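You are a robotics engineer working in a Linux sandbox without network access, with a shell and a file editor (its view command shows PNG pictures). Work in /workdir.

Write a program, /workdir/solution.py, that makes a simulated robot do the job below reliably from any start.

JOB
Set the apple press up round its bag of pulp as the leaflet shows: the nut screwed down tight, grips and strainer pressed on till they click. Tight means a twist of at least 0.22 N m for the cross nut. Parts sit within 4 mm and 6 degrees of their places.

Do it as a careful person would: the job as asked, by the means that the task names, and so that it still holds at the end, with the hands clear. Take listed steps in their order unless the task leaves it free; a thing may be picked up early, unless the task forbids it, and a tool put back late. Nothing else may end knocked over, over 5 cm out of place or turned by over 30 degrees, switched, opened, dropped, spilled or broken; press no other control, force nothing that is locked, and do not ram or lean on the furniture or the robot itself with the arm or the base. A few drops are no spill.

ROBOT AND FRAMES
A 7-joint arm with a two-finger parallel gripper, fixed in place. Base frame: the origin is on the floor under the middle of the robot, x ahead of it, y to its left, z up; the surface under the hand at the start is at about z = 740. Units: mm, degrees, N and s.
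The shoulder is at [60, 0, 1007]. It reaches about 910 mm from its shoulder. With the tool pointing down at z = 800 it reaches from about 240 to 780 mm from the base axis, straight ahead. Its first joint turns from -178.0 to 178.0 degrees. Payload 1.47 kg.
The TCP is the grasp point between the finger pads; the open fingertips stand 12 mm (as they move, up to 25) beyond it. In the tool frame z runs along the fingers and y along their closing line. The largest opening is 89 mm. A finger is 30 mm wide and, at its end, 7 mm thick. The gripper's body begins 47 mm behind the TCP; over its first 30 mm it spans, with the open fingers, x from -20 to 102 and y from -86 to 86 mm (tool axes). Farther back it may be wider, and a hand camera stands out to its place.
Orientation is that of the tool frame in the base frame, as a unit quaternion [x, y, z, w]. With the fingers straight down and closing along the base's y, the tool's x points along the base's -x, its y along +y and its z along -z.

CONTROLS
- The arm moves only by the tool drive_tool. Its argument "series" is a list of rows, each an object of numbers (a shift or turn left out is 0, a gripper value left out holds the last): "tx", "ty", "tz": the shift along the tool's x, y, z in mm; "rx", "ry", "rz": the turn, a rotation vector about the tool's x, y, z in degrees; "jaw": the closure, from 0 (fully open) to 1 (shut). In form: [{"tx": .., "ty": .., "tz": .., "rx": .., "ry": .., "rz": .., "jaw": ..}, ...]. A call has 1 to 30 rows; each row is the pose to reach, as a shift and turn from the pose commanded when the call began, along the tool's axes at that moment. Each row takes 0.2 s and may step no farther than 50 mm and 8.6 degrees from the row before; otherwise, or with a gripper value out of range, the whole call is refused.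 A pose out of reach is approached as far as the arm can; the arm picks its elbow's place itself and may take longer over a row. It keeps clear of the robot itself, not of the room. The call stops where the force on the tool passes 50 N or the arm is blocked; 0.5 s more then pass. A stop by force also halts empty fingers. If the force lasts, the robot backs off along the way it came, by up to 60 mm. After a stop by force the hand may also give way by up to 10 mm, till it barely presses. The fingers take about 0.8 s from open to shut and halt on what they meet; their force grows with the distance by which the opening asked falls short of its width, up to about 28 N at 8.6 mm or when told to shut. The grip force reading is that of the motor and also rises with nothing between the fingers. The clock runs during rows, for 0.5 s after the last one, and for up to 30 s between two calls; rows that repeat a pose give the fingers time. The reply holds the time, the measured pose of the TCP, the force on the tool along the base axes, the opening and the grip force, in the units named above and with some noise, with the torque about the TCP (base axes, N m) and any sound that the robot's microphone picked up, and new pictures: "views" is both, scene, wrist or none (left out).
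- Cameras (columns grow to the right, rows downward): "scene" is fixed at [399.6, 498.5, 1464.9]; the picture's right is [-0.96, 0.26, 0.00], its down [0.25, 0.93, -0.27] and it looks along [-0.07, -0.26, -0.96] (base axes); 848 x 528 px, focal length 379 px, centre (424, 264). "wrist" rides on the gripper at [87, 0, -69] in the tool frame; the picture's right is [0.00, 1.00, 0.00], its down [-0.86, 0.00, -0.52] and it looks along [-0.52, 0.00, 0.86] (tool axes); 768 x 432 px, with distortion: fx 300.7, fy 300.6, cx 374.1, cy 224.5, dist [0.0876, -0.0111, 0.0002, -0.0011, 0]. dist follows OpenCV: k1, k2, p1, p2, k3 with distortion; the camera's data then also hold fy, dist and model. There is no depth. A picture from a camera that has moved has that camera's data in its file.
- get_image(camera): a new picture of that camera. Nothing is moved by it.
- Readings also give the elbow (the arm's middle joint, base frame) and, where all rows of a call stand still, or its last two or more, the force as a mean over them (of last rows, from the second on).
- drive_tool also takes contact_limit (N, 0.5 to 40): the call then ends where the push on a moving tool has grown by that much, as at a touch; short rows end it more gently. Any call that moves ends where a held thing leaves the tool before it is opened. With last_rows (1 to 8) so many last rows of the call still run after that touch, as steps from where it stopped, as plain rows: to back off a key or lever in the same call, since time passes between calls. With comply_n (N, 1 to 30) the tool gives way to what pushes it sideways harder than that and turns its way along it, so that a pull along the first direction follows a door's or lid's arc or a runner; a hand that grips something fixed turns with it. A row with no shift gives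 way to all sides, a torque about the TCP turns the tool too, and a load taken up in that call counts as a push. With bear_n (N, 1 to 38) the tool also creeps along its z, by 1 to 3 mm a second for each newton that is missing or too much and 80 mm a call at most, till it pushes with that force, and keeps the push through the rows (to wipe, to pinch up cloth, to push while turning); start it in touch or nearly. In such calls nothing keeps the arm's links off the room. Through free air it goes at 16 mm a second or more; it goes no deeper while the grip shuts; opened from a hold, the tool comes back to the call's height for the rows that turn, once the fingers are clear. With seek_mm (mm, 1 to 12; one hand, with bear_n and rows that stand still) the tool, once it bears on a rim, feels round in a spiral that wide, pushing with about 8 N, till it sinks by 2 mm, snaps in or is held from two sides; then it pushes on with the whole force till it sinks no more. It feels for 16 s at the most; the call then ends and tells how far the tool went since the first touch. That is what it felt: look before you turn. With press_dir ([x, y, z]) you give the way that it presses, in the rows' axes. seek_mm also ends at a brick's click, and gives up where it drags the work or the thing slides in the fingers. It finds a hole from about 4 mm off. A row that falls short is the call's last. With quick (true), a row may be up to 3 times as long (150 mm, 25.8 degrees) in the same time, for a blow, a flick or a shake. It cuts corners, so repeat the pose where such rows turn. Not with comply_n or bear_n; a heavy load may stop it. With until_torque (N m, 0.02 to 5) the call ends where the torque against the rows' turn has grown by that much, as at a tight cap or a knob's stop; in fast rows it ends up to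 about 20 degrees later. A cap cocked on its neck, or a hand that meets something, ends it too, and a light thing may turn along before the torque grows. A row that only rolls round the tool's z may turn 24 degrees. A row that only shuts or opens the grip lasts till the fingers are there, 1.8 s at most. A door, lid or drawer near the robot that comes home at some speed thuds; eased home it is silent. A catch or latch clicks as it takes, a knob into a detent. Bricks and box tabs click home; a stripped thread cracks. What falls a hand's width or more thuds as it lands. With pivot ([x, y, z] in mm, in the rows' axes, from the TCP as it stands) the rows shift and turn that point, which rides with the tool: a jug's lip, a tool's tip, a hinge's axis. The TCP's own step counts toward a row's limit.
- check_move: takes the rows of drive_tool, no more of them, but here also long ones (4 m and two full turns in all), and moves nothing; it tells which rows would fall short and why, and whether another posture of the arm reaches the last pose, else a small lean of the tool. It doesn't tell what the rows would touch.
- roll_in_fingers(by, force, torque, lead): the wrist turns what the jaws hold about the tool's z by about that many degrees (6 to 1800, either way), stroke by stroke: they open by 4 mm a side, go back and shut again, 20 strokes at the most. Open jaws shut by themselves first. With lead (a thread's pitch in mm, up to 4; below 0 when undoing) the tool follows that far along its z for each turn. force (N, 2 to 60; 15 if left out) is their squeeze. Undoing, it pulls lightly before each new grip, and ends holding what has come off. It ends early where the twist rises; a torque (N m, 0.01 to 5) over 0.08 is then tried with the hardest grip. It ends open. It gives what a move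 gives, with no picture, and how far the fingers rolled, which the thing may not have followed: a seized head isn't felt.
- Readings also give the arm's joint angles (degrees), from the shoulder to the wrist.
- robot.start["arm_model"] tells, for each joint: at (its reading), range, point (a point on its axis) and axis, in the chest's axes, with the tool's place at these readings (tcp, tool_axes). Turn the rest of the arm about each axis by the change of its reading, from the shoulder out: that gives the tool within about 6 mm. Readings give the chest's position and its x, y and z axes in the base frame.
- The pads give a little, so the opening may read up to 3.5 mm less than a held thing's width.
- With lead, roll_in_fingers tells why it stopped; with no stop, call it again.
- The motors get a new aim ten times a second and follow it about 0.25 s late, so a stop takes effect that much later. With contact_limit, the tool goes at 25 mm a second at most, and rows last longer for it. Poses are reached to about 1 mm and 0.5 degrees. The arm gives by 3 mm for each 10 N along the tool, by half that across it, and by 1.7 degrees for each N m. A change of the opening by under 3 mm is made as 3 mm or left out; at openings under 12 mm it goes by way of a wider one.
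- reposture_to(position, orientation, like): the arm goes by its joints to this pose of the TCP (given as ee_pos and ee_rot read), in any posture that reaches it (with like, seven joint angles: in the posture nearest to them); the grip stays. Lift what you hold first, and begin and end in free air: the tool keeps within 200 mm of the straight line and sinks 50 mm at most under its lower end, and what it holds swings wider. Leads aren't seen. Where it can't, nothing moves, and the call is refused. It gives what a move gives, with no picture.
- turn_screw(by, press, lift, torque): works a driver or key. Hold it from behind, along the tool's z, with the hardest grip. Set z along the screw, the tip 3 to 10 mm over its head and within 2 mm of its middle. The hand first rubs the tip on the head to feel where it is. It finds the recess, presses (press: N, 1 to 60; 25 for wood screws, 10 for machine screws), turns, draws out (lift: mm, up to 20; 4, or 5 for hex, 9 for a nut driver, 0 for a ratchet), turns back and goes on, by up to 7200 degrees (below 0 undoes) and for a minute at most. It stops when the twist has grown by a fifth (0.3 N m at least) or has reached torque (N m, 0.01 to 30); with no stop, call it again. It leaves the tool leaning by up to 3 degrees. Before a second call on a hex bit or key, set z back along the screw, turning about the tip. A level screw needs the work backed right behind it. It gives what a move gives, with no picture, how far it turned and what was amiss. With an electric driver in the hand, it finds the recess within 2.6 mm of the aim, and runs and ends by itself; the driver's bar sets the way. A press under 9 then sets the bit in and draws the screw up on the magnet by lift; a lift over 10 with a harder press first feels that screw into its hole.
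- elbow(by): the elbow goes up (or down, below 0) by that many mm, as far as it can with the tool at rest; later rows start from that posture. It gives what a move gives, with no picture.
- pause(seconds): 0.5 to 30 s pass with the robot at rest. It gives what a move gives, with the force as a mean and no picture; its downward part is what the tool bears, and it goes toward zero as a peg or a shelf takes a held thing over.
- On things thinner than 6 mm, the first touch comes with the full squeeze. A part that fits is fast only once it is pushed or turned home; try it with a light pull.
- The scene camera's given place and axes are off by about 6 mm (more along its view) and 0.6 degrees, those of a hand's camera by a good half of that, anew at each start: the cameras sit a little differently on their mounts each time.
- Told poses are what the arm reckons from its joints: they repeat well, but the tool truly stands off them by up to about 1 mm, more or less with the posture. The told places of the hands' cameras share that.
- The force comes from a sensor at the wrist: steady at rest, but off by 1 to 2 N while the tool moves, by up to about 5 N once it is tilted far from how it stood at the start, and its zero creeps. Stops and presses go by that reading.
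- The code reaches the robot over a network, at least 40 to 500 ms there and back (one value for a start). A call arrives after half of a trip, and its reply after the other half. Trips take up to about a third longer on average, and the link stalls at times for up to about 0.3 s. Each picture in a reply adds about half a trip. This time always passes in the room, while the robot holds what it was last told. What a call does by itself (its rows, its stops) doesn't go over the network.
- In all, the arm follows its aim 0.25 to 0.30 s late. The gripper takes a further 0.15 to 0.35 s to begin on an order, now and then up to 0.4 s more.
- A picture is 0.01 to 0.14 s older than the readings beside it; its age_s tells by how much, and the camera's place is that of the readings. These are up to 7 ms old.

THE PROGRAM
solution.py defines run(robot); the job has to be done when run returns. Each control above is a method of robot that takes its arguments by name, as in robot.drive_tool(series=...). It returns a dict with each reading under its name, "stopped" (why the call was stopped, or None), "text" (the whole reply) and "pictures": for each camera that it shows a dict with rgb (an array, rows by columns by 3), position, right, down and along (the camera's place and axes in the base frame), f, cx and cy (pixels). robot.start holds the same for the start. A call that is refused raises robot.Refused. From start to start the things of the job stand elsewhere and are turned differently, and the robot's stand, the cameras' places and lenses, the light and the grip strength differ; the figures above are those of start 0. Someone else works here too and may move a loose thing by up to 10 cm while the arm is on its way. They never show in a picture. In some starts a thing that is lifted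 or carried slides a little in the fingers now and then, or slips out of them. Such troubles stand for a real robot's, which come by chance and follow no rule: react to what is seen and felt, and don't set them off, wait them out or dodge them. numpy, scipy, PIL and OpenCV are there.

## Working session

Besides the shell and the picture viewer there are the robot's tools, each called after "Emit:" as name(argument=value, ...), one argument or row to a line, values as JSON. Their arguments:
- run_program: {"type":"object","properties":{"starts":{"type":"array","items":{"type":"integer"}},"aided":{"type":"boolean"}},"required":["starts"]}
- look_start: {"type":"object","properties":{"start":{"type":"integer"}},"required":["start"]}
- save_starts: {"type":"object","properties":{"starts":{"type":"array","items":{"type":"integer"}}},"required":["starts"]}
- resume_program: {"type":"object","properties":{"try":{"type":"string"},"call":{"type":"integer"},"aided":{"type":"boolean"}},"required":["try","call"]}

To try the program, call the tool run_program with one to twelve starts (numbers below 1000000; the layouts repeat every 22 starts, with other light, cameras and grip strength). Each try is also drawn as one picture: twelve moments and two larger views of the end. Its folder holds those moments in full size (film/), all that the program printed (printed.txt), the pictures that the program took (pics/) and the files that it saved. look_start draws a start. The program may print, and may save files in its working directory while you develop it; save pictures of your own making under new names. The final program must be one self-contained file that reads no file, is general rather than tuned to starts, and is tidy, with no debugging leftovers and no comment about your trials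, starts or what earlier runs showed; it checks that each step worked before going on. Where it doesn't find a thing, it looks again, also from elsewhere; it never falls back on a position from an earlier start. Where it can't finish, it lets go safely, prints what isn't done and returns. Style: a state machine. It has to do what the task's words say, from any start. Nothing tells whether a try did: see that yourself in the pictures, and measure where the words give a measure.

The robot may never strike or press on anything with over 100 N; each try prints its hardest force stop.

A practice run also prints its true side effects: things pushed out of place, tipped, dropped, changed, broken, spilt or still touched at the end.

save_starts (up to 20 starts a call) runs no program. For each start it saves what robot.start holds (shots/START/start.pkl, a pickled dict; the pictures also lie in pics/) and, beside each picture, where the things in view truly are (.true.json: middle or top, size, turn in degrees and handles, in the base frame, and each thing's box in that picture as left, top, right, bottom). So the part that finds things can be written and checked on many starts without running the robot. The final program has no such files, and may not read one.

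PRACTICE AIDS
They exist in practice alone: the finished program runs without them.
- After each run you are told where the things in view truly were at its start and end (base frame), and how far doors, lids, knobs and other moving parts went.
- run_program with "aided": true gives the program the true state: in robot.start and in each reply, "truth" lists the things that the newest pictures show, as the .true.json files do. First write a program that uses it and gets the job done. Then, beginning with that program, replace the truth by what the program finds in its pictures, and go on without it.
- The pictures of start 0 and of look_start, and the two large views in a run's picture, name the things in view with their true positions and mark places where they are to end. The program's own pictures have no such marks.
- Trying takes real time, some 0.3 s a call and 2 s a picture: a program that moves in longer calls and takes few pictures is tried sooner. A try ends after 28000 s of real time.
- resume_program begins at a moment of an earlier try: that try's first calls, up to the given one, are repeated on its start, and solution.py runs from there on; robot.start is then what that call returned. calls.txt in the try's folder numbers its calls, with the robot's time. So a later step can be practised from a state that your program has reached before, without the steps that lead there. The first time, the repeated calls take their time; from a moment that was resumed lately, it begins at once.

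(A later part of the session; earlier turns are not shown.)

```bash
cd /workdir; cat src/c_pictures.py src/d_finding.py
```

```text
# ---------------------------------------------------------------- pictures

# Each colour is a stretch of (log red/green, log blue/green), taken from the bench's own, and a spread.
HUES = [(BENCH, (0.0, 0.0), (0.02, 0.02), 0.04), (WOOD, (0.33, -0.16), (0.47, -0.34), 0.065),
        (RED, (0.75, 0.12), (1.9, 0.0), 0.12), (GREEN, (-0.32, -0.26), (-0.75, -0.48), 0.08),
        (YELLOW, (0.22, -0.58), (0.5, -1.6), 0.11), (BLUE, (0.02, 0.42), (-0.55, 0.75), 0.08),
        (WHITE, (0.12, 0.21), (0.19, 0.07), 0.045), (CLOTH, (0.23, -0.03), (0.255, -0.09), 0.025)]


class Camera:
    """What is learnt of a camera: how it truly sits against its told pose, and how the bench looks in it."""

    def __init__(self):
        self.mount = np.eye(4)
        self.bench = np.array([-0.15, -0.17, 4.95])

    def colours(self, rgb):
        """Each pixel's colour class."""
        logs = np.log(cv2.GaussianBlur(rgb, (0, 0), 0.7) + 8)
        tone = np.dstack([logs[..., 0] - logs[..., 1], logs[..., 2] - logs[..., 1], logs[..., 1]])
        red, blue = tone[..., 0], tone[..., 1]
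        greenish = (np.abs(red + blue + 0.34) < 0.13) & (np.abs(red - blue) < 0.25) & (tone[..., 2] > 4.0)
        if greenish.mean() > 0.06:
            self.bench = np.median(tone[greenish], axis=0)
        tone -= self.bench.astype(np.float32)
        misfits = []
        for _, one, other, spread in HUES:
            span, off = np.float32(np.subtract(other, one)), tone[..., :2] - np.float32(one)
            misfits.append(length(off - np.clip(off @ span / (span @ span), 0, 1)[..., None] * span) / spread)
        colours = np.array([hue[0] for hue in HUES], np.uint8)[np.argmin(misfits, axis=0)]
        colours[(colours == WHITE) & (tone[..., 2] < -0.2)] = DARK
        colours[(rgb[..., 0] > 245) & (tone[..., 1] < -0.1) & (colours != YELLOW)] = WOOD
        return colours


class Picture:
    def __init__(self, data, camera):
        self.rgb = np.asarray(data["rgb"], np.float32)
        self.camera, self.fingers = camera, []
        self.colours = camera.colours(self.rgb)
        self.told = shift(*data["position"])
        self.told[:3, :3] = Rotation.from_matrix(np.c_[data["right"], data["down"], data["along"]]).as_matrix()
        self.focal = np.array([data["f"], data.get("fy", data["f"])])
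        self.centre = np.array([data["cx"], data["cy"]])
        self.lens = np.array(data.get("dist", np.zeros(5)), float)
        self.size = np.array(self.rgb.shape[1::-1])
        self.masks = {}

    @property
    def pose(self):
        return self.told @ self.camera.mount

    def mask(self, colours):
        """1 where the picture has one of the colours; steel may look white or dark."""
        key = frozenset(colours) | ({WHITE, DARK} if STEEL in colours else set())
        if key not in self.masks:
            self.masks[key] = cv2.GaussianBlur(np.isin(self.colours, list(key)).astype(np.float32), (0, 0), 0.7)
        return self.masks[key]

    def project(self, points):
        """Where points of the base frame show; far outside the picture for those that can't."""
        local = apply(inverse(self.pose), points)
        depth = np.maximum(local[..., 2], 1.0)
        x, y = local[..., 0] / depth, local[..., 1] / depth
        k1, k2, p1, p2, k3 = self.lens
        r2 = np.minimum(x * x + y * y, 4.0)
        grow, near = 1 + r2 * (k1 + r2 * (k2 + r2 * k3)), r2 < 4.0
        bent = np.stack([x * grow + near * (2 * p1 * x * y + p2 * (r2 + 2 * x * x)),
                         y * grow + near * (p1 * (r2 + 2 * y * y) + 2 * p2 * x * y)], -1)
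        return np.where(local[..., 2:] > 1.0, bent * self.focal + self.centre, -1e4)

    def holds(self, pixels, margin=2):
        return ((pixels >= margin) & (pixels <= self.size - 1 - margin)).all(-1)

    def on_level(self, pixels, z):
        """The points at height z that show at these pixels."""
        matrix = np.array([[self.focal[0], 0, self.centre[0]], [0, self.focal[1], self.centre[1]], [0, 0, 1]])
        flat = cv2.undistortPoints(np.asarray(pixels, float).reshape(-1, 1, 2), matrix, self.lens)
        rays, eye = level(flat.reshape(-1, 2), 1) @ self.pose[:3, :3].T, self.pose[:3, 3]
        return eye + rays * ((z - eye[2]) / np.minimum(rays[:, 2], -1e-3))[:, None]

    def uncovered(self, things):
        """1 where none of the things, each (shape, pose), nor the fingers cover the picture."""
        free = np.ones(self.rgb.shape[:2], np.uint8)
        for shape, pose in [*things, *self.fingers]:
            for corners, _ in shape.solids:
                pixels = self.project(apply(pose, corners))
                pixels = pixels[self.holds(pixels, -900)]
                if len(pixels) > 2:
                    cv2.fillConvexPoly(free, cv2.convexHull(pixels.round().astype(np.int32)), 0)
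        return cv2.erode(free, np.ones((5, 5), np.uint8)).astype(np.float32)


def sample(image, pixels):
    """The image's values at a two-dimensional array of pixel places."""
    return cv2.remap(image, np.ascontiguousarray(pixels, np.float32), None, cv2.INTER_LINEAR)


class Edges:
    """The edges of a shape that a picture can show past other things, each (shape, pose)."""

    def __init__(self, picture, shape, pose, others=()):
        self.picture, eye = picture, picture.pose[:3, 3]
        local_eye = apply(inverse(pose), eye)
        facing = np.einsum("nkj,nj->nk", shape.normals, unit(local_eye - shape.points))
        outline = (facing.min(1) <= 0) & (facing.max(1) > 0)
        index = np.flatnonzero(outline | shape.sharp & (facing.min(1) > 0.2))
        index = index[picture.holds(picture.project(apply(pose, shape.points[index])), 4)]
        outward = np.cross(shape.tangents[index], shape.points[index] - local_eye)
        outward = unit(outward * np.sign((outward * shape.normals[index].sum(1)).sum(1) + 1e-9)[:, None])
        beside = outline[index] * 2.5 * length(shape.points[index] - local_eye) / picture.focal[0]
        lifted = shape.points[index] + 0.3 * unit(shape.normals[index].sum(1)) + outward * beside[:, None]
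        share, behind = np.full(len(index), np.inf), np.full(len(index), BENCH)
        for screen, place in [(shape, pose), *picture.fingers, *others]:
            back = inverse(place)
            origin, targets = apply(back, eye), apply(back @ pose, lifted)
            near = length(np.cross(unit(targets - origin), screen.middle - origin)) < screen.radius
            near = np.flatnonzero(near & (share >= 1))
            if len(near):
                met, colour = screen.first_hit(origin, targets[near])
                nearer = met < share[near]
                share[near[nearer]], behind[near[nearer]] = met[nearer], colour[nearer]
        seen = share >= 1
        index = index[seen]
        self.points, self.colours = shape.points[index], shape.colours[index]
        self.pixels = picture.project(apply(pose, self.points))
        along = unit(picture.project(apply(pose, self.points + 0.5 * shape.tangents[index])) - self.pixels)
        self.normals = along[:, ::-1] * [1, -1]
        moved = picture.project(apply(pose, self.points + 0.5 * outward[seen])) - self.pixels
        self.normals[(self.normals * moved).sum(1) < 0] *= -1
        self.outline = outline[index]
        self.standing_out = self.outline & np.isin(self.colours, shape.palette) & ~np.isin(behind[seen], shape.palette)
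        self.palette = shape.palette

    def profiles(self, image, offsets):
        """The image along each normal, smoothed a little along the edge."""
        line = self.pixels[:, None] + self.normals[:, None] * offsets[None, :, None]
        side = (self.normals[:, ::-1] * [1, -1])[:, None]
        return sum(sample(image, line + k * side) for k in (-1, 0, 1)) / 3

    def by_colour(self, reach):
        """How far along each normal the shape's colours end, and where that is found."""
        offsets = np.arange(-reach - 2.0, reach + 2.01)
        values = self.profiles(self.picture.mask(self.palette), offsets)
        off, found = best_peaks(values[:, :-2] - values[:, 2:], offsets[1:-1], reach, 0.3)
        return off, found & self.standing_out

    def by_contrast(self, reach):
        """How far along each normal the picture has an edge, and where one is found."""
        offsets = np.arange(-reach - 1.0, reach + 1.01, 0.5)
        values = self.profiles(self.picture.rgb, offsets)
        return best_peaks(length(values[:, 3:] - values[:, :-3]), (offsets[3:] + offsets[:-3]) / 2, reach, 12.0)

    def outline_marks(self):
        """Per outline point: 1 if the shape's colour is inside it and not outside, else less."""
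        if not self.standing_out.any():
            return np.zeros(0)
        inside, outside = self.profiles(self.picture.mask(self.palette), np.array([-2.0, 2.5]))[self.standing_out].T
        return inside * (1 - outside)


def best_peaks(strength, offsets, reach, floor):
    """Per row, the offset of the peak that is strongest for its distance, and whether there is one."""
    middle = strength[:, 1:-1]
    peak = (middle >= strength[:, :-2]) & (middle > strength[:, 2:]) & (middle > floor)
    merit = peak * np.sqrt(np.abs(middle)) * np.exp(-(offsets[1:-1] / reach) ** 2)
    k, rows = merit.argmax(1) + 1, np.arange(len(strength))
    before, at, after = strength[rows, k - 1], strength[rows, k], strength[rows, k + 1]
    fine = 0.5 * (after - before) / np.maximum(2 * at - before - after, 1e-6)
    return offsets[k] + np.clip(fine, -0.5, 0.5) * (offsets[1] - offsets[0]), peak.any(1)


COARSE = ((Edges.by_colour, 12), (Edges.by_colour, 7), (Edges.by_colour, 4))
FINE = ((Edges.by_contrast, 3), (Edges.by_contrast, 2), (Edges.by_contrast, 1.5))


def fit(things, pictures, spread, frame, rounds, others=(), camera=None):
    """The rigid motion that lays the things' edges on those in the pictures.  It is sought in the
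    given frame, with the spreads as its likely size.  With a camera, its mount is fitted too."""
    spread = np.r_[spread, (3, 3, 3, 0.4, 0.4, 0.4) if camera else ()]
    free, x = np.flatnonzero(spread), np.zeros(len(spread))
    mount = camera.mount if camera else None

    def motion(values):
        if camera:
            camera.mount = mount @ nudge(values[6:])
        return frame @ nudge(values) @ inverse(frame)

    def misses(values):
        moved = motion(values)
        return np.concatenate([((picture.project(apply(moved, points)) - targets) * normals).sum(1)
                               for picture, points, targets, normals in pairs])

    for search, reach in rounds:
        pairs, moved = [], motion(x)
        placed = [(shape, moved @ pose) for shape, pose in things]
        for picture, (k, (shape, pose)) in itertools.product(pictures, enumerate(things)):
            edges = Edges(picture, *placed[k], [*placed[:k], *placed[k + 1:], *others])
            if len(edges.points):
                off, found = search(edges, reach)
                targets = edges.pixels + edges.normals * off[:, None]
                pairs.append((picture, apply(pose, edges.points[found]), targets[found], edges.normals[found]))
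        if sum(len(pair[1]) for pair in pairs) < 10:
            break
        miss = misses(x)
        slopes = np.array([(misses(x + 0.01 * np.eye(len(x))[k]) - miss) / 0.01 for k in free]).T
        step, prior = np.zeros(len(free)), 1 / spread[free] ** 2
        for scale in (0.6, 0.4, 0.3, 0.25, 0.25):
            weight = 0.3 / (1 + ((miss + slopes @ step) / (scale * reach)) ** 2)
            step = -np.linalg.solve(slopes.T @ (slopes * weight[:, None]) + np.diag(prior),
                                    slopes.T @ (weight * miss) + prior * x[free])
        x[free] += step
    return motion(x)


def centre_of(shape, pose):
    return apply(pose, shape.middle)


def refine(shape, pose, pictures, spread, rounds, others=()):
    """The pose fitted to the pictures; the spreads are along and about the base's axes."""
    return fit([(shape, pose)], pictures, spread, shift(*centre_of(shape, pose)), rounds, others) @ pose


def likeness(shape, pose, pictures, others=()):
    """The share of the shape's outline that the pictures' colours bear out."""
    marks = np.concatenate([Edges(picture, shape, pose, others).outline_marks() for picture in pictures])
    return marks.sum() / (len(marks) + 4)


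def support(shape, pose, pictures, others=()):
    """The share of the shape's visible edges that lie on an edge in the pictures."""
    total = count = 0
    for picture in pictures:
        edges = Edges(picture, shape, pose, others)
        if len(edges.points):
            off, found = edges.by_contrast(2)
            total, count = total + (found * np.exp(-(off / 1.2) ** 2)).sum(), count + len(off)
    return total / (count + 4)


# ---------------------------------------------------------------- finding things

ON_BENCH = np.array([8.0, 8.0, 0.5, 0.3, 0.3, 8.0])
NEARLY = np.array([2.0, 2.0, 0.5, 0.3, 0.3, 2.0])
LOOSE = np.array([3.0, 3.0, 2.0, 3.0, 3.0, 4.0])
STOCK = {"green half": 1, "red half": 1, "rack": 1, "half plate": 2, "block": 6, "thrust plate": 1, "dish": 1,
         "nut": 1, "pin": 2, "strainer": 1, "grip": 2}


class TopView:
    """Pictures laid over each other as seen from above, in a window of a frame on the bench."""
    CELL = 3.0

    def __init__(self, pictures, frame, low, high, known=()):
        self.pictures, self.frame, self.layers = pictures, frame, {}
        self.grid = np.dstack(np.meshgrid(*[np.arange(a, b, self.CELL) for a, b in zip(low, high)]))
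        self.free = [picture.uncovered(known) for picture in pictures]
        bench, seen = self.views(BENCH, 0.0)
        self.bare = 2 * (bench * seen).max(0) - seen.max(0)

    def views(self, colour, z):
        """For each picture: where the level z shows this colour, and where it shows at all."""
        points = apply(self.frame, np.dstack([self.grid, np.full(self.grid.shape[:2], z)]))
        places = [picture.project(points) for picture in self.pictures]
        return (np.array([sample(picture.mask([colour]), at) for picture, at in zip(self.pictures, places)]),
                np.array([sample(free, at) for free, at in zip(self.free, places)]))

    def share(self, colour, z):
        """How well the pictures agree on a colour at a level."""
        if (colour, z) not in self.layers:
            shown, seen = self.views(colour, z)
            self.layers[colour, z] = (shown * seen).sum(0) / (seen.sum(0) + 0.2)
        return self.layers[colour, z]

    def largest_patch(self, cells, narrowest):
        """The places of the largest patch of these cells, without its narrow parts."""
        size = int(narrowest / self.CELL)
        cells = cv2.morphologyEx(cells.astype(np.uint8), cv2.MORPH_OPEN, np.ones((size, size), np.uint8))
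        count, labels, stats, _ = cv2.connectedComponentsWithStats(cells)
        return self.grid[labels == (1 + stats[1:, cv2.CC_STAT_AREA].argmax() if count > 1 else -1)]

    def stencils(self, shape, rest):
        """Pairs of a layer and the stencil that a shape in this resting pose would fill in it."""
        count = int(shape.radius / self.CELL) + 6
        side = np.arange(-count, count + 1) * self.CELL
        floor = level(np.dstack(np.meshgrid(side, side)).reshape(-1, 2), 0)
        share, colours = shape.first_hit(apply(inverse(rest), 8000 * UP), apply(inverse(rest), floor))
        heights = np.where(share < 1, 8000 * (1 - share), -1).reshape(len(side), -1)
        colours, covered = colours.reshape(heights.shape), heights > 0
        bands = np.floor((heights.max() - heights) / max(7, heights.max() / 8))
        groups = [covered & (colours == colour) & (bands == band) for colour in shape.palette for band in range(9)]
        groups = [group for group in groups if group.sum() > 0.025 * covered.sum()]
        total = sum(np.sqrt(group.sum()) for group in groups)
        pairs = [(self.share(colours[group][0], round(heights[group].mean())), group / np.sqrt(group.sum()) / total)
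                 for group in groups]
        away = cv2.distanceTransform((~covered).astype(np.uint8), cv2.DIST_L2, 3) * self.CELL
        rim = (away > 3) & (away < 13)
        return pairs + [(self.bare, 0.25 * (rim / rim.sum() - covered / covered.sum()))]

    def guesses(self, shape, rest, count):
        """The likeliest poses of a shape that rests so, best first."""
        pairs = self.stencils(shape, rest)
        size = len(pairs[0][1])
        yaws = np.arange(0, 360, np.clip(np.degrees(6 / shape.radius), 4, 12))
        scores = np.zeros((len(yaws), *self.bare.shape), np.float32)
        for score, yaw in zip(scores, yaws):
            spin = cv2.getRotationMatrix2D((size // 2, size // 2), -yaw, 1)
            for layer, stencil in pairs:
                score += cv2.filter2D(layer, -1, cv2.warpAffine(stencil.astype(np.float32), spin, (size, size)),
                                      borderType=cv2.BORDER_CONSTANT)
        poses, top = [], scores.max()
        while len(poses) < count and scores.max() > max(0.6 * top, 0.4):
            k, row, column = np.unravel_index(scores.argmax(), scores.shape)
            poses.append(self.frame @ shift(*self.grid[row, column]) @ turn(z=yaws[k]) @ rest)
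            near = length(self.grid - self.grid[row, column]) < max(16, 0.5 * shape.radius)
            scores[:, near] *= (np.abs(wrap(2 * (yaws - yaws[k]))) > 60)[:, None]
        return poses


def nearest(pictures, point, count=4):
    """The pictures that show a point best."""
    def cost(picture):
        pixel = picture.project(point)
        return length(picture.pose[:3, 3] - point) + 0.4 * length(pixel - picture.centre) + 1e3 * ~picture.holds(pixel)
    return sorted(pictures, key=cost)[:count]


def overlap(thing, other):
    """Whether two things reach well into each other."""
    if thing.kind in RACK_SEATS and getattr(other, "kind", None) == "rack":
        return False
    for (shape, pose), (body, place) in ((thing, other), (other, thing)):
        cores = [0.5 * (corners + corners.mean(0)) for corners, _ in shape.solids]
        if (body.distance(apply(inverse(place) @ pose, np.vstack(cores))) < -2.5).mean() > 0.06:
            return True
    return False


def in_view(thing, picture, others):
    """Whether a picture has most of a thing in it, unhidden."""
    corners = apply(thing.pose, 0.8 * thing.shape.corners + 0.2 * thing.shape.middle)
    seen, eye = picture.holds(picture.project(corners), 10), picture.pose[:3, 3]
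    for shape, pose in [*picture.fingers, *others]:
        seen &= shape.first_hit(apply(inverse(pose), eye), apply(inverse(pose), corners))[0] >= 1
    return seen.mean() > 0.6


def rate(thing, pictures, others):
    """How well the pictures' colours and edges bear a thing out, from 0 to 1."""
    return np.sqrt(likeness(*thing, pictures, others) * support(*thing, pictures, others))


def best_fit(kind, guess, pictures, others, spread=ON_BENCH):
    """A rating and a thing: the guess, or the guess turned end for end, fitted to the pictures."""
    centre = centre_of(SHAPES[kind], guess)
    pictures, rated = nearest(pictures, centre), []
    for flip in (0, 180) if kind in ("grip", "strainer", "nut") and abs(guess[2, 2]) < 0.7 else (0,):
        pose = about(centre, turn(z=flip)) @ guess
        thing = Thing(kind, refine(SHAPES[kind], pose, pictures, spread, COARSE + FINE, others))
        rated.append((rate(thing, pictures, others), thing))
    return max(rated, key=lambda pair: pair[0])


class Site:
    """What is known of the bench: the press, what stands round it, and where the parts are."""
    LIKELY = 0.42

    def __init__(self, press, pictures, shoulder):
        self.press, self.loose, self.fitted = press, [], []
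        self.fixtures = [(FEET, press.pose)]
        view = TopView(pictures, press.pose, (-700, -850), (700, 850), [press])
        bench = view.largest_patch(view.bare > 0.5, 15)
        if len(bench) < 5000:
            raise Trouble("the bench isn't in view")
        self.low, self.high = np.percentile(bench, [0.2, 99.8], axis=0)
        inside = ((view.grid > self.low) & (view.grid < self.high)).all(-1)
        hidden = view.largest_patch(inside & (view.bare < -0.5), 130)
        if len(hidden):
            foot = hidden[ConvexHull(hidden).vertices]
            leaflet = np.r_[level(foot, 0), level(foot + [140, 0], 270)]
            self.fixtures.append((Shape([(leaflet, WHITE)], step=12), press.pose))
        (front, right), (back, left) = self.low, self.high
        walls = [box((back, back + 300), (-900, 900), (0, 900)), box((-900, 900), (left, left + 300), (0, 900)),
                 box((front, back), (right - 400, right - 130), (0, 300))]
        self.bounds = [(Shape([(wall, WHITE)], step=100), press.pose) for wall in walls]
        self.bounds.append((Shape([(lathe((75, -400), (75, 60)), WHITE)], step=20), shift(*shoulder)))

    @property
    def bench_z(self):
        return self.press.pose[2, 3]

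    @property
    def assembly(self):
        return [self.press, *self.fitted]

    def things(self, *but):
        return [thing for thing in [*self.assembly, *self.loose, *self.fixtures] if not any(thing is b for b in but)]

    def on_press(self, part):
        """Whether a part lies on the press or in the dish's guide rather than free on the bench."""
        x, y, z = apply(inverse(self.press.pose), part.centre)
        return np.hypot(x, y) < 160 and z > 60 or part.kind == "dish" and np.hypot(x - DISH_X, y) < 15

    def settled(self, part):
        """The pose in which a part that was let go over the bench comes to rest; its own if it is on something else."""
        if self.on_press(part) or any(thing.kind == "rack" and gap(part, thing) < 1 for thing in self.loose):
            return part.pose
        rest = resting(part.shape, -part.pose[2, :3])
        spin = part.pose[:3, :3] @ rest[:3, :3].T
        return shift(*part.centre[:2], self.bench_z) @ turn(z=bearing(spin[:2, 0] + [spin[1, 1], -spin[0, 1]])) @ rest

    def missing(self, kind):
        return STOCK[kind] - sum(thing.kind == kind for thing in self.loose + self.fitted)

    def review(self, pictures, around):
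        """Forgets the loose things near a point that the pictures should show and don't.  True if there are any."""
        gone = []
        for thing in self.loose:
            others = self.things(thing)
            clear = [picture for picture in pictures if length(thing.centre - around) < 220 and in_view(thing, picture, others)]
            if clear and best_fit(thing.kind, thing.pose, clear, others, NEARLY)[0] < 0.6 * self.LIKELY:
                gone.append(thing)
        self.loose = [thing for thing in self.loose if thing not in gone]
        return bool(gone)

    def search(self, kinds, pictures, around=None, every_side=False):
        """Looks in the pictures for missing things of these kinds, all over the bench or around a point."""
        low, high = self.low, self.high
        if around is not None:
            middle = apply(inverse(self.press.pose), around)[:2]
            low, high = np.maximum(low, middle - 240), np.minimum(high, middle + 240)
        for kind in kinds:
            if not self.missing(kind):
                continue
            known, view = self.things(), TopView(pictures, self.press.pose, low, high, self.things())
            rests = RESTS[kind] if every_side else RESTS[kind][:USUAL_SIDES.get(kind, 1)]
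            guesses = [pose for rest in rests for pose in view.guesses(SHAPES[kind], rest, 2 * self.missing(kind) + 2)]
            guesses += [rack.pose @ shift(x, 0, RACK_SEATS[kind]) for rack in self.loose for x in RACK_HOLES
                        if rack.kind == "rack" and kind in RACK_SEATS]
            rated = sorted((best_fit(kind, pose, pictures, known) for pose in guesses), key=lambda pair: -pair[0])
            for rating, thing in rated:
                if rating > self.LIKELY and self.missing(kind) and not any(overlap(thing, o) for o in self.things()):
                    self.loose.append(thing)
```

```bash
cd /workdir; cat src/e_arm.py src/g_steps.py; cat tmp/base.py tmp/ed.py
```

```text
# ---------------------------------------------------------------- the arm

def tool_down(heading, pitch=0.0):
    """The fingers down, the hand camera looking toward the heading; a pitch lifts the camera over them."""
    return turn(z=heading) @ turn(y=pitch + 180)


CAMERA_AT, CAMERA_VIEW = np.array([87.0, 0.0, -69.0]), np.array([-0.5175, 0.0, 0.8557])


def viewpoint(target, heading, pitch, distance):
    """The tool pose from which the hand camera looks at the target."""
    return shift(*target) @ tool_down(heading, pitch) @ shift(*-(CAMERA_AT + distance * CAMERA_VIEW))


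class Kinematics:
    """The arm's joints, kept to the posture with the elbow up in the plane of the reach."""
    MOVING = [0, 1, 3, 4, 5, 6]
    MAST = np.array([-110.0, 160.0])

    def __init__(self, start):
        model, chest = start["arm_model"], shift(*start["chest position"])
        chest[:3, :3] = np.transpose(start["chest axes"])
        self.at, self.range = np.array(model["at"]), np.array(model["range"])
        self.points = apply(chest, model["point"])
        self.axes = unit(np.array(model["axis"]) @ chest[:3, :3].T)
        tool = shift(*model["tcp"])
        tool[:3, :3] = Rotation.from_matrix(np.transpose(model["tool_axes"])).as_matrix()
        self.tool, self.shoulder = chest @ tool, self.points[1]
        self.crosses = [np.cross(np.eye(3), axis) for axis in self.axes]

    def forward(self, joints):
        """For rows of joint angles: the tool's poses and the joints' points and axes."""
        angles = np.radians(np.atleast_2d(joints) - self.at)
        R, p = np.tile(np.eye(3), (len(angles), 1, 1)), np.zeros((len(angles), 3))
        points, axes = [], []
        for angle, point, axis, K in zip(angles.T, self.points, self.axes, self.crosses):
            points.append(R @ point + p)
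            axes.append(R @ axis)
            R = R @ (np.eye(3) + np.sin(angle)[:, None, None] * K + (1 - np.cos(angle))[:, None, None] * (K @ K))
            p = points[-1] - R @ point
        poses = np.tile(np.eye(4), (len(angles), 1, 1))
        poses[:, :3, :3], poses[:, :3, 3] = R, p
        return poses @ self.tool, np.stack(points, 1), np.stack(axes, 1)

    def solve(self, poses):
        """Joint angles for tool poses, and which of the poses the arm reaches with ease."""
        poses = np.reshape(poses, (-1, 4, 4))
        wrists = poses[:, :3, 3] - 247 * poses[:, :3, 2] - self.shoulder
        joints = np.tile([0.0, 15.0, 0.0, 85.0, 0.0, 75.0, 0.0], (len(poses), 1))
        joints[:, 0] = bearing(wrists.T)
        joints[:, 6] = joints[:, 0] + 270 - bearing(poses[:, :3, 1].T)
        for _ in range(22):
            reached, points, axes = self.forward(joints)
            twist = Rotation.from_matrix(poses[:, :3, :3] @ reached[:, :3, :3].transpose(0, 2, 1)).as_rotvec()
            error = np.c_[poses[:, :3, 3] - reached[:, :3, 3], 300 * twist]
            slopes = np.concatenate([np.cross(axes, reached[:, None, :3, 3] - points), 300 * axes], 2)[:, self.MOVING]
            normal = slopes @ slopes.transpose(0, 2, 1) + 30 * np.eye(6)
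            step = np.degrees(np.linalg.solve(normal, slopes @ error[:, :, None])[:, :, 0])
            joints[:, self.MOVING] += step / np.maximum(1, np.abs(step).max(1, keepdims=True) / 20)
            joints[:, 3] = np.maximum(joints[:, 3], 22)
        joints[:, [0, 4, 6]] = wrap(joints[:, [0, 4, 6]])
        inside = ((joints > self.range[:, 0] + 4) & (joints < self.range[:, 1] - 4)).all(1)
        inside &= length(points[:, [3, 5], :2] - self.MAST).min(1) > 130
        return joints, inside & (length(error) < 0.5) & (joints[:, 3] > 26) & (joints[:, 5] > -40)

    def strain(self, joints):
        """A cost that grows toward the joints' ends, a stretched arm and a straight wrist."""
        room = np.minimum(joints - self.range[:, 0], self.range[:, 1] - joints).min(-1)
        return (np.clip(1 - room / 30, 0, 1) + np.clip((40 - joints[..., 3]) / 18, 0, 1)
                + np.clip((35 - joints[..., 5]) / 20, 0, 1.5) + np.abs(joints[..., 6]) / 400)

    def links(self, joints):
        """Balls that hold the arm from its elbow to its wrist: their centres and radii."""
        _, points, axes = self.forward(joints)
        elbow, wrist, last = points[0, 3], points[0, 5], points[0, 6]
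        forearm = [wrist - axes[0, 4] * back for back in (0, 55, 110, 165, 220, 280)]
        return np.array([elbow, *forearm, last - 70 * axes[0, 6], (wrist + last) / 2]), \
            np.array([85, 62, 58, 55, 55, 60, 70, 42, 50])


class Arm:
    """Drives the tool to poses of the base frame and keeps the latest readings."""
    ROW_KEYS = ("tx", "ty", "tz", "rx", "ry", "rz")

    def __init__(self, robot):
        self.robot, self.kinematics, self.camera = robot, Kinematics(robot.start), Camera()
        self.note(robot.start)
        self.aim = self.pose
        self.camera_at = inverse(self.pose) @ Picture(robot.start["pictures"]["wrist"], self.camera).told

    def note(self, reply):
        self.stopped, self.text = reply.get("stopped"), reply["text"]
        self.pose = shift(*reply["ee_pos"])
        self.pose[:3, :3] = Rotation.from_quat(reply["ee_rot"]).as_matrix()
        self.joints = np.array(reply["joint angles"], float)
        self.force, self.torque = np.array(reply["wrist_force"]), np.array(reply["torque"])
        self.opening = reply["width"]

    def drive(self, poses, opening=None, **options):
        """Goes through the poses, one a row.  True if it got to the last."""
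        for first in range(0, len(poses), 30):
            part = poses[first:first + 30]
            rows = [dict(zip(self.ROW_KEYS, map(float, as_vector(inverse(self.aim) @ pose)))) for pose in part]
            if opening is not None:
                rows[0]["jaw"] = float(np.clip(1 - opening / MAX_OPENING, 0, 1))
            self.note(self.robot.drive_tool(series=rows, **options))
            if self.stopped:
                self.aim = self.pose
                return False
            self.aim = part[-1]
        return True

    def line(self, goal, step=30.0, start=None):
        """Rows from the commanded pose, or another start, straight to the goal."""
        start = self.aim if start is None else start
        change = as_vector(inverse(start) @ goal)
        count = int(np.ceil(max(length(change[:3]) / step, length(change[3:]) / 6, 1)))
        return [blend(start, goal, k / count) for k in range(1, count + 1)]

    def move(self, goal, step=30.0, **options):
        return self.drive(self.line(goal, step), **options)

    def settle(self, goal, within=0.4):
        """A move in free air that is repeated till the measured pose is at the goal."""
        self.drive(self.line(goal, 15) + [goal])
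        for _ in range(2):
            miss = as_vector(inverse(goal) @ self.pose)
            if self.stopped or length(miss[:3]) < within and length(miss[3:]) < within:
                break
            self.aim = blend(self.aim, self.pose, 0.8)
            self.drive(self.line(goal) + [goal])

    def set_opening(self, opening):
        self.drive([self.aim], opening)

    def rest(self, seconds=0.5):
        self.note(self.robot.pause(seconds=seconds))

    def reposture(self, goal, joints):
        """Goes to a pose by the joints.  False if the robot finds no way."""
        try:
            self.note(self.robot.reposture_to(position=goal[:3, 3].tolist(), like=[float(j) for j in joints],
                                              orientation=Rotation.from_matrix(goal[:3, :3]).as_quat().tolist()))
        except self.robot.Refused:
            return False
        self.aim = self.pose
        return True

    def swing(self, goal):
        """Goes to a pose high over the bench, in legs, and ends with the elbow up."""
        (first, last), _ = self.kinematics.solve([self.aim, goal])
        first[6] = self.joints[6] + wrap(first[6] - self.joints[6])
        legs = np.linspace(first, last, 2 + int(abs(last[0] - first[0]) / 75))
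        for begin, end in zip(legs, legs[1:]):
            way = list(self.kinematics.forward(np.linspace(begin, end, 2 + int(np.abs(end - begin).sum() / 7)))[0])
            if not self.reposture(way[-1], end):
                if self.move(way[0]) and self.drive(way):
                    self.reposture(way[-1], end)
            if self.stopped:
                raise Trouble("the arm was stopped on its way")

    def ascent(self, pose, height):
        """Poses that rise from a pose to a height, drawn toward the shoulder where the reach asks for it."""
        inward = (self.kinematics.shoulder - pose[:3, 3]) * [1, 1, 0]
        rise = max(height - pose[2, 3], 0)
        rises, pulls = np.r_[np.linspace(0, rise, 2 + int(rise / 45)), rise], np.arange(-240, 401, 20)
        grid = np.array([[shift(*unit(inward) * pull + UP * z) @ pose for pull in pulls] for z in rises])
        joints, reached = self.kinematics.solve(grid)
        cost = np.abs(pulls) + 1e4 * ~reached.reshape(len(rises), -1)
        cost += 1e3 * (joints[:, 3].reshape(cost.shape) < np.minimum(26 + rises / 12, 45)[:, None])
        cost[-1] += 1e3 * (joints[-len(pulls):, 1] < -26)
        return [pose] + [poses[k] for poses, k in zip(grid[1:], cost.argmin(1)[1:])]

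    def follow(self, poses, opening=None):
        """Goes through poses in free air."""
        rows, last = [], self.aim
        for pose in poses:
            if np.abs(pose - last).max() > 0.01:
                rows += self.line(pose, 48, start=last)
            last = pose
        if not self.drive(rows + [last], opening):
            raise Trouble("the arm was stopped on its way")

    def travel(self, goal, height, opening=None):
        """Goes up to a height, over and down to the goal."""
        if self.aim[2, 3] < height - 10:
            self.follow(self.ascent(self.aim, height))
        way = self.ascent(goal, height)[::-1]
        self.swing(way[0])
        self.follow(way, opening)

    def look(self):
        picture = Picture(self.robot.get_image(camera="wrist")["pictures"]["wrist"], self.camera)
        self.pose = picture.told @ inverse(self.camera_at)
        picture.fingers = [(finger_shape(self.opening), self.pose)]
        return picture


# ---------------------------------------------------------------- the leaflet's steps

class Step:
    """A part's place in the press's frame, the ways to it as shifts from that place, and the turns
    that it may have there.  The slack is how far over its place it may come to rest unpressed."""

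    def __init__(self, kind, place, ways, turns=(0,), slack=2.5):
        self.kind, self.place, self.ways, self.turns, self.slack = kind, place, ways, turns, slack
        self.clicks = kind in ("grip", "strainer")

    def routes(self, frame):
        return [[frame @ shift(*offset) @ self.place @ turn(z=angle) for offset in [*way, (0, 0, 0)]]
                for way in self.ways for angle in self.turns]

    def miss(self, part, frame):
        """How far a part is from its place, and by what angle."""
        offset, middle = inverse(frame @ self.place) @ part.pose, part.shape.middle
        yaw = 0 if self.turns is ANY_TURN else np.abs(wrap(bearing(offset[:2, 0]) - np.array(self.turns))).min()
        return length(apply(offset, middle) - middle), max(yaw, angle_between(offset[:3, 2], UP))


def from_above(height):
    return [[(0, 0, height)]]


ANY_TURN, END_FOR_END = range(0, 360, 15), (0, 180)
THRUST_Z, NUT_Z, THREAD_Z = 234.0, 260.0, 270.5
LEAFLET = [
    *[Step(kind, shift(z=TRAY_Z) @ turn(z=90 - 90 * side), [[(6 * side, 0, 92), (6 * side, 0, 3.5), (0, 0, 3.5)]])
      for kind, side in (("green half", 1), ("red half", -1))],
    *[Step("pin", shift(0, PIN_Y * side, 77.5), from_above(89), ANY_TURN) for side in (1, -1)],
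    *[Step("half plate", shift(z=BAG_Z) @ turn(z=90 - 90 * side), [[(10 * side, 0, 33), (0, 0, 33)]]) for side in (1, -1)],
    *[Step("block", turn(z=90 * layer) @ shift(0, CRIB * side, 178 + 16 * layer), from_above(18), END_FOR_END)
      for layer in range(3) for side in (1, -1)],
    Step("thrust plate", shift(z=THRUST_Z), from_above(SPINDLE_Z - THRUST_Z + 10), ANY_TURN),
    Step("nut", shift(z=THREAD_Z), from_above(SPINDLE_Z - THREAD_Z + 10), ANY_TURN, 3.5),
    *[Step("grip", shift(PEG_X * side, 0, 20), from_above(30), ANY_TURN) for side in (1, -1)],
    Step("dish", shift(DISH_X), [[(x, y, 9), (0, 0, 9)] for x, y in ((-58, 0), (-14, 62), (-14, -62))], END_FOR_END),
    Step("strainer", shift(OUTLET_X, 0, 58), from_above(26), ANY_TURN),
]
import sys,pickle,glob,os,json,time
_src=''.join(open(f).read() for f in sorted(glob.glob('/workdir/src/[a-z]_*.py')))
open('/workdir/tmp/sol.py','w').write(_src)
sys.path.insert(0,'/workdir/tmp')
from sol import *
def load(s): return pickle.load(open(f'/workdir/shots/{s}/start.pkl','rb'))
KN={'half plate':'half plate','press block':'block','thrust plate':'thrust plate','blue juice dish':'dish','green basket half':'green half','red basket half':'red half','basket pin':'pin','cross nut':'nut','outlet strainer':'strainer','yellow grip':'grip'}
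def truth_pose(t):
    k=KN[t['name']];c=np.array(t['centre']);y=t['yaw'];S=SHAPES[k]
    if k.endswith(' half') or k=='half plate': R=turn(z=y+90)
    elif k=='dish': R=turn(z=y+90)
    elif k=='nut' and t['tilt']>45: R=turn(z=y)@turn(x=90)
    elif k=='grip' and t['tilt']>45: R=turn(z=y)@turn(y=90)
    else: R=turn(z=y)
    return k,shift(*c)@R@shift(*-S.middle)
def truths(s):
    out=[]
    for c in('scene','wrist'):
        for t in json.load(open(f'/workdir/shots/{s}/pics/000_{c}.true.json'))['things']:
            if not any(t['centre']==o['centre'] for o in out): out.append(t)
    return [truth_pose(t) for t in out]
def true_press(s):
    T=dict((k,T) for k,T in truths(s))['strainer'];y=round(bearing(T[:3,0])+90)
    return shift(T[0,3],T[1,3],740)@turn(z=y)@shift(90,-435)
def toolof(d):
    T=shift(*d['ee_pos']);T[:3,:3]=Rotation.from_quat(d['ee_rot']).as_matrix();return T
import sol
class _U(pickle.Unpickler):
    def persistent_load(s,k): return getattr(sol,k[6:]) if k.startswith('class:') else FEET if k=='feet' else SHAPES[k]
def rundir(r): return glob.glob(f'/workdir/runs/{r}*')[0]
def look(r,n):
    d=_U(open(f'{rundir(r)}/look{n}.pkl','rb')).load();cam=Camera();cam.mount=d['mount'];T=d['told']
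    d['pic']=Picture(dict(rgb=cv2.imdecode(d['rgb'],1),right=T[:3,0],down=T[:3,1],along=T[:3,2],position=T[:3,3],f=d['focal'][0],fy=d['focal'][1],cx=d['centre'][0],cy=d['centre'][1],dist=d['lens']),cam);d['pic'].fingers=[(finger_shape(d['opening']),d['tool'])]
    return d
def looks(r): return sorted(int(f.split('look')[-1][:-4]) for f in glob.glob(f'{rundir(r)}/look*.pkl'))
def state(r,n): return _U(open(f'{rundir(r)}/st{n}.pkl','rb')).load()
def draw(pic,things,scale=1,extra=()):
    im=cv2.resize(pic.rgb.astype(np.uint8),None,fx=scale,fy=scale,interpolation=cv2.INTER_CUBIC)
    for k,t in enumerate(things):
        e=Edges(pic,*t,[o for o in things if o is not t])
        for p in e.pixels: cv2.circle(im,tuple(((p+.5)*scale-.5).round().astype(int)),1 if scale>1.5 else 0,(255,0,255),-1)
    for sh,T in extra:
        for p in pic.project(apply(T,sh.points)):
            if pic.holds(p): cv2.circle(im,tuple(((p+.5)*scale-.5).round().astype(int)),1,(0,255,255),-1)
    return im
def save(im,name='a'): cv2.imwrite(f'/workdir/tmp/{name}.png',im[...,::-1])
np.set_printoptions(suppress=True,precision=2,linewidth=160)
def true_site(s):
    ref=pickle.load(open('/workdir/tmp/site19.pkl','rb'));P=true_press(s);K=Kinematics(load(s))
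    site=Site.__new__(Site);site.press=Thing('press',P);site.fitted=[];site.low,site.high=ref.low,ref.high
    site.fixtures=[(sh,P) for sh,_ in ref.fixtures];site.bounds=[(sh,P) for sh,_ in ref.bounds[:-1]]+[(ref.bounds[-1][0],shift(*K.shoulder))]
    site.loose=[Thing(k,T) for k,T in truths(s)]+[Thing('rack',P@shift(-35,435))]
    return site,K
def edit(p,*pairs):
    p='/workdir/'+p;s=open(p).read()
    for a,b in zip(pairs[::2],pairs[1::2]):
        assert s.count(a)==1,(p,a,s.count(a))
        s=s.replace(a,b)
    open(p,'w').write(s)
def between(p,a,b,new):
    p='/workdir/'+p;s=open(p).read();i=s.index(a);j=s.index(b,i+1) if b else len(s)
    open(p,'w').write(s[:i]+new+s[j:])
```

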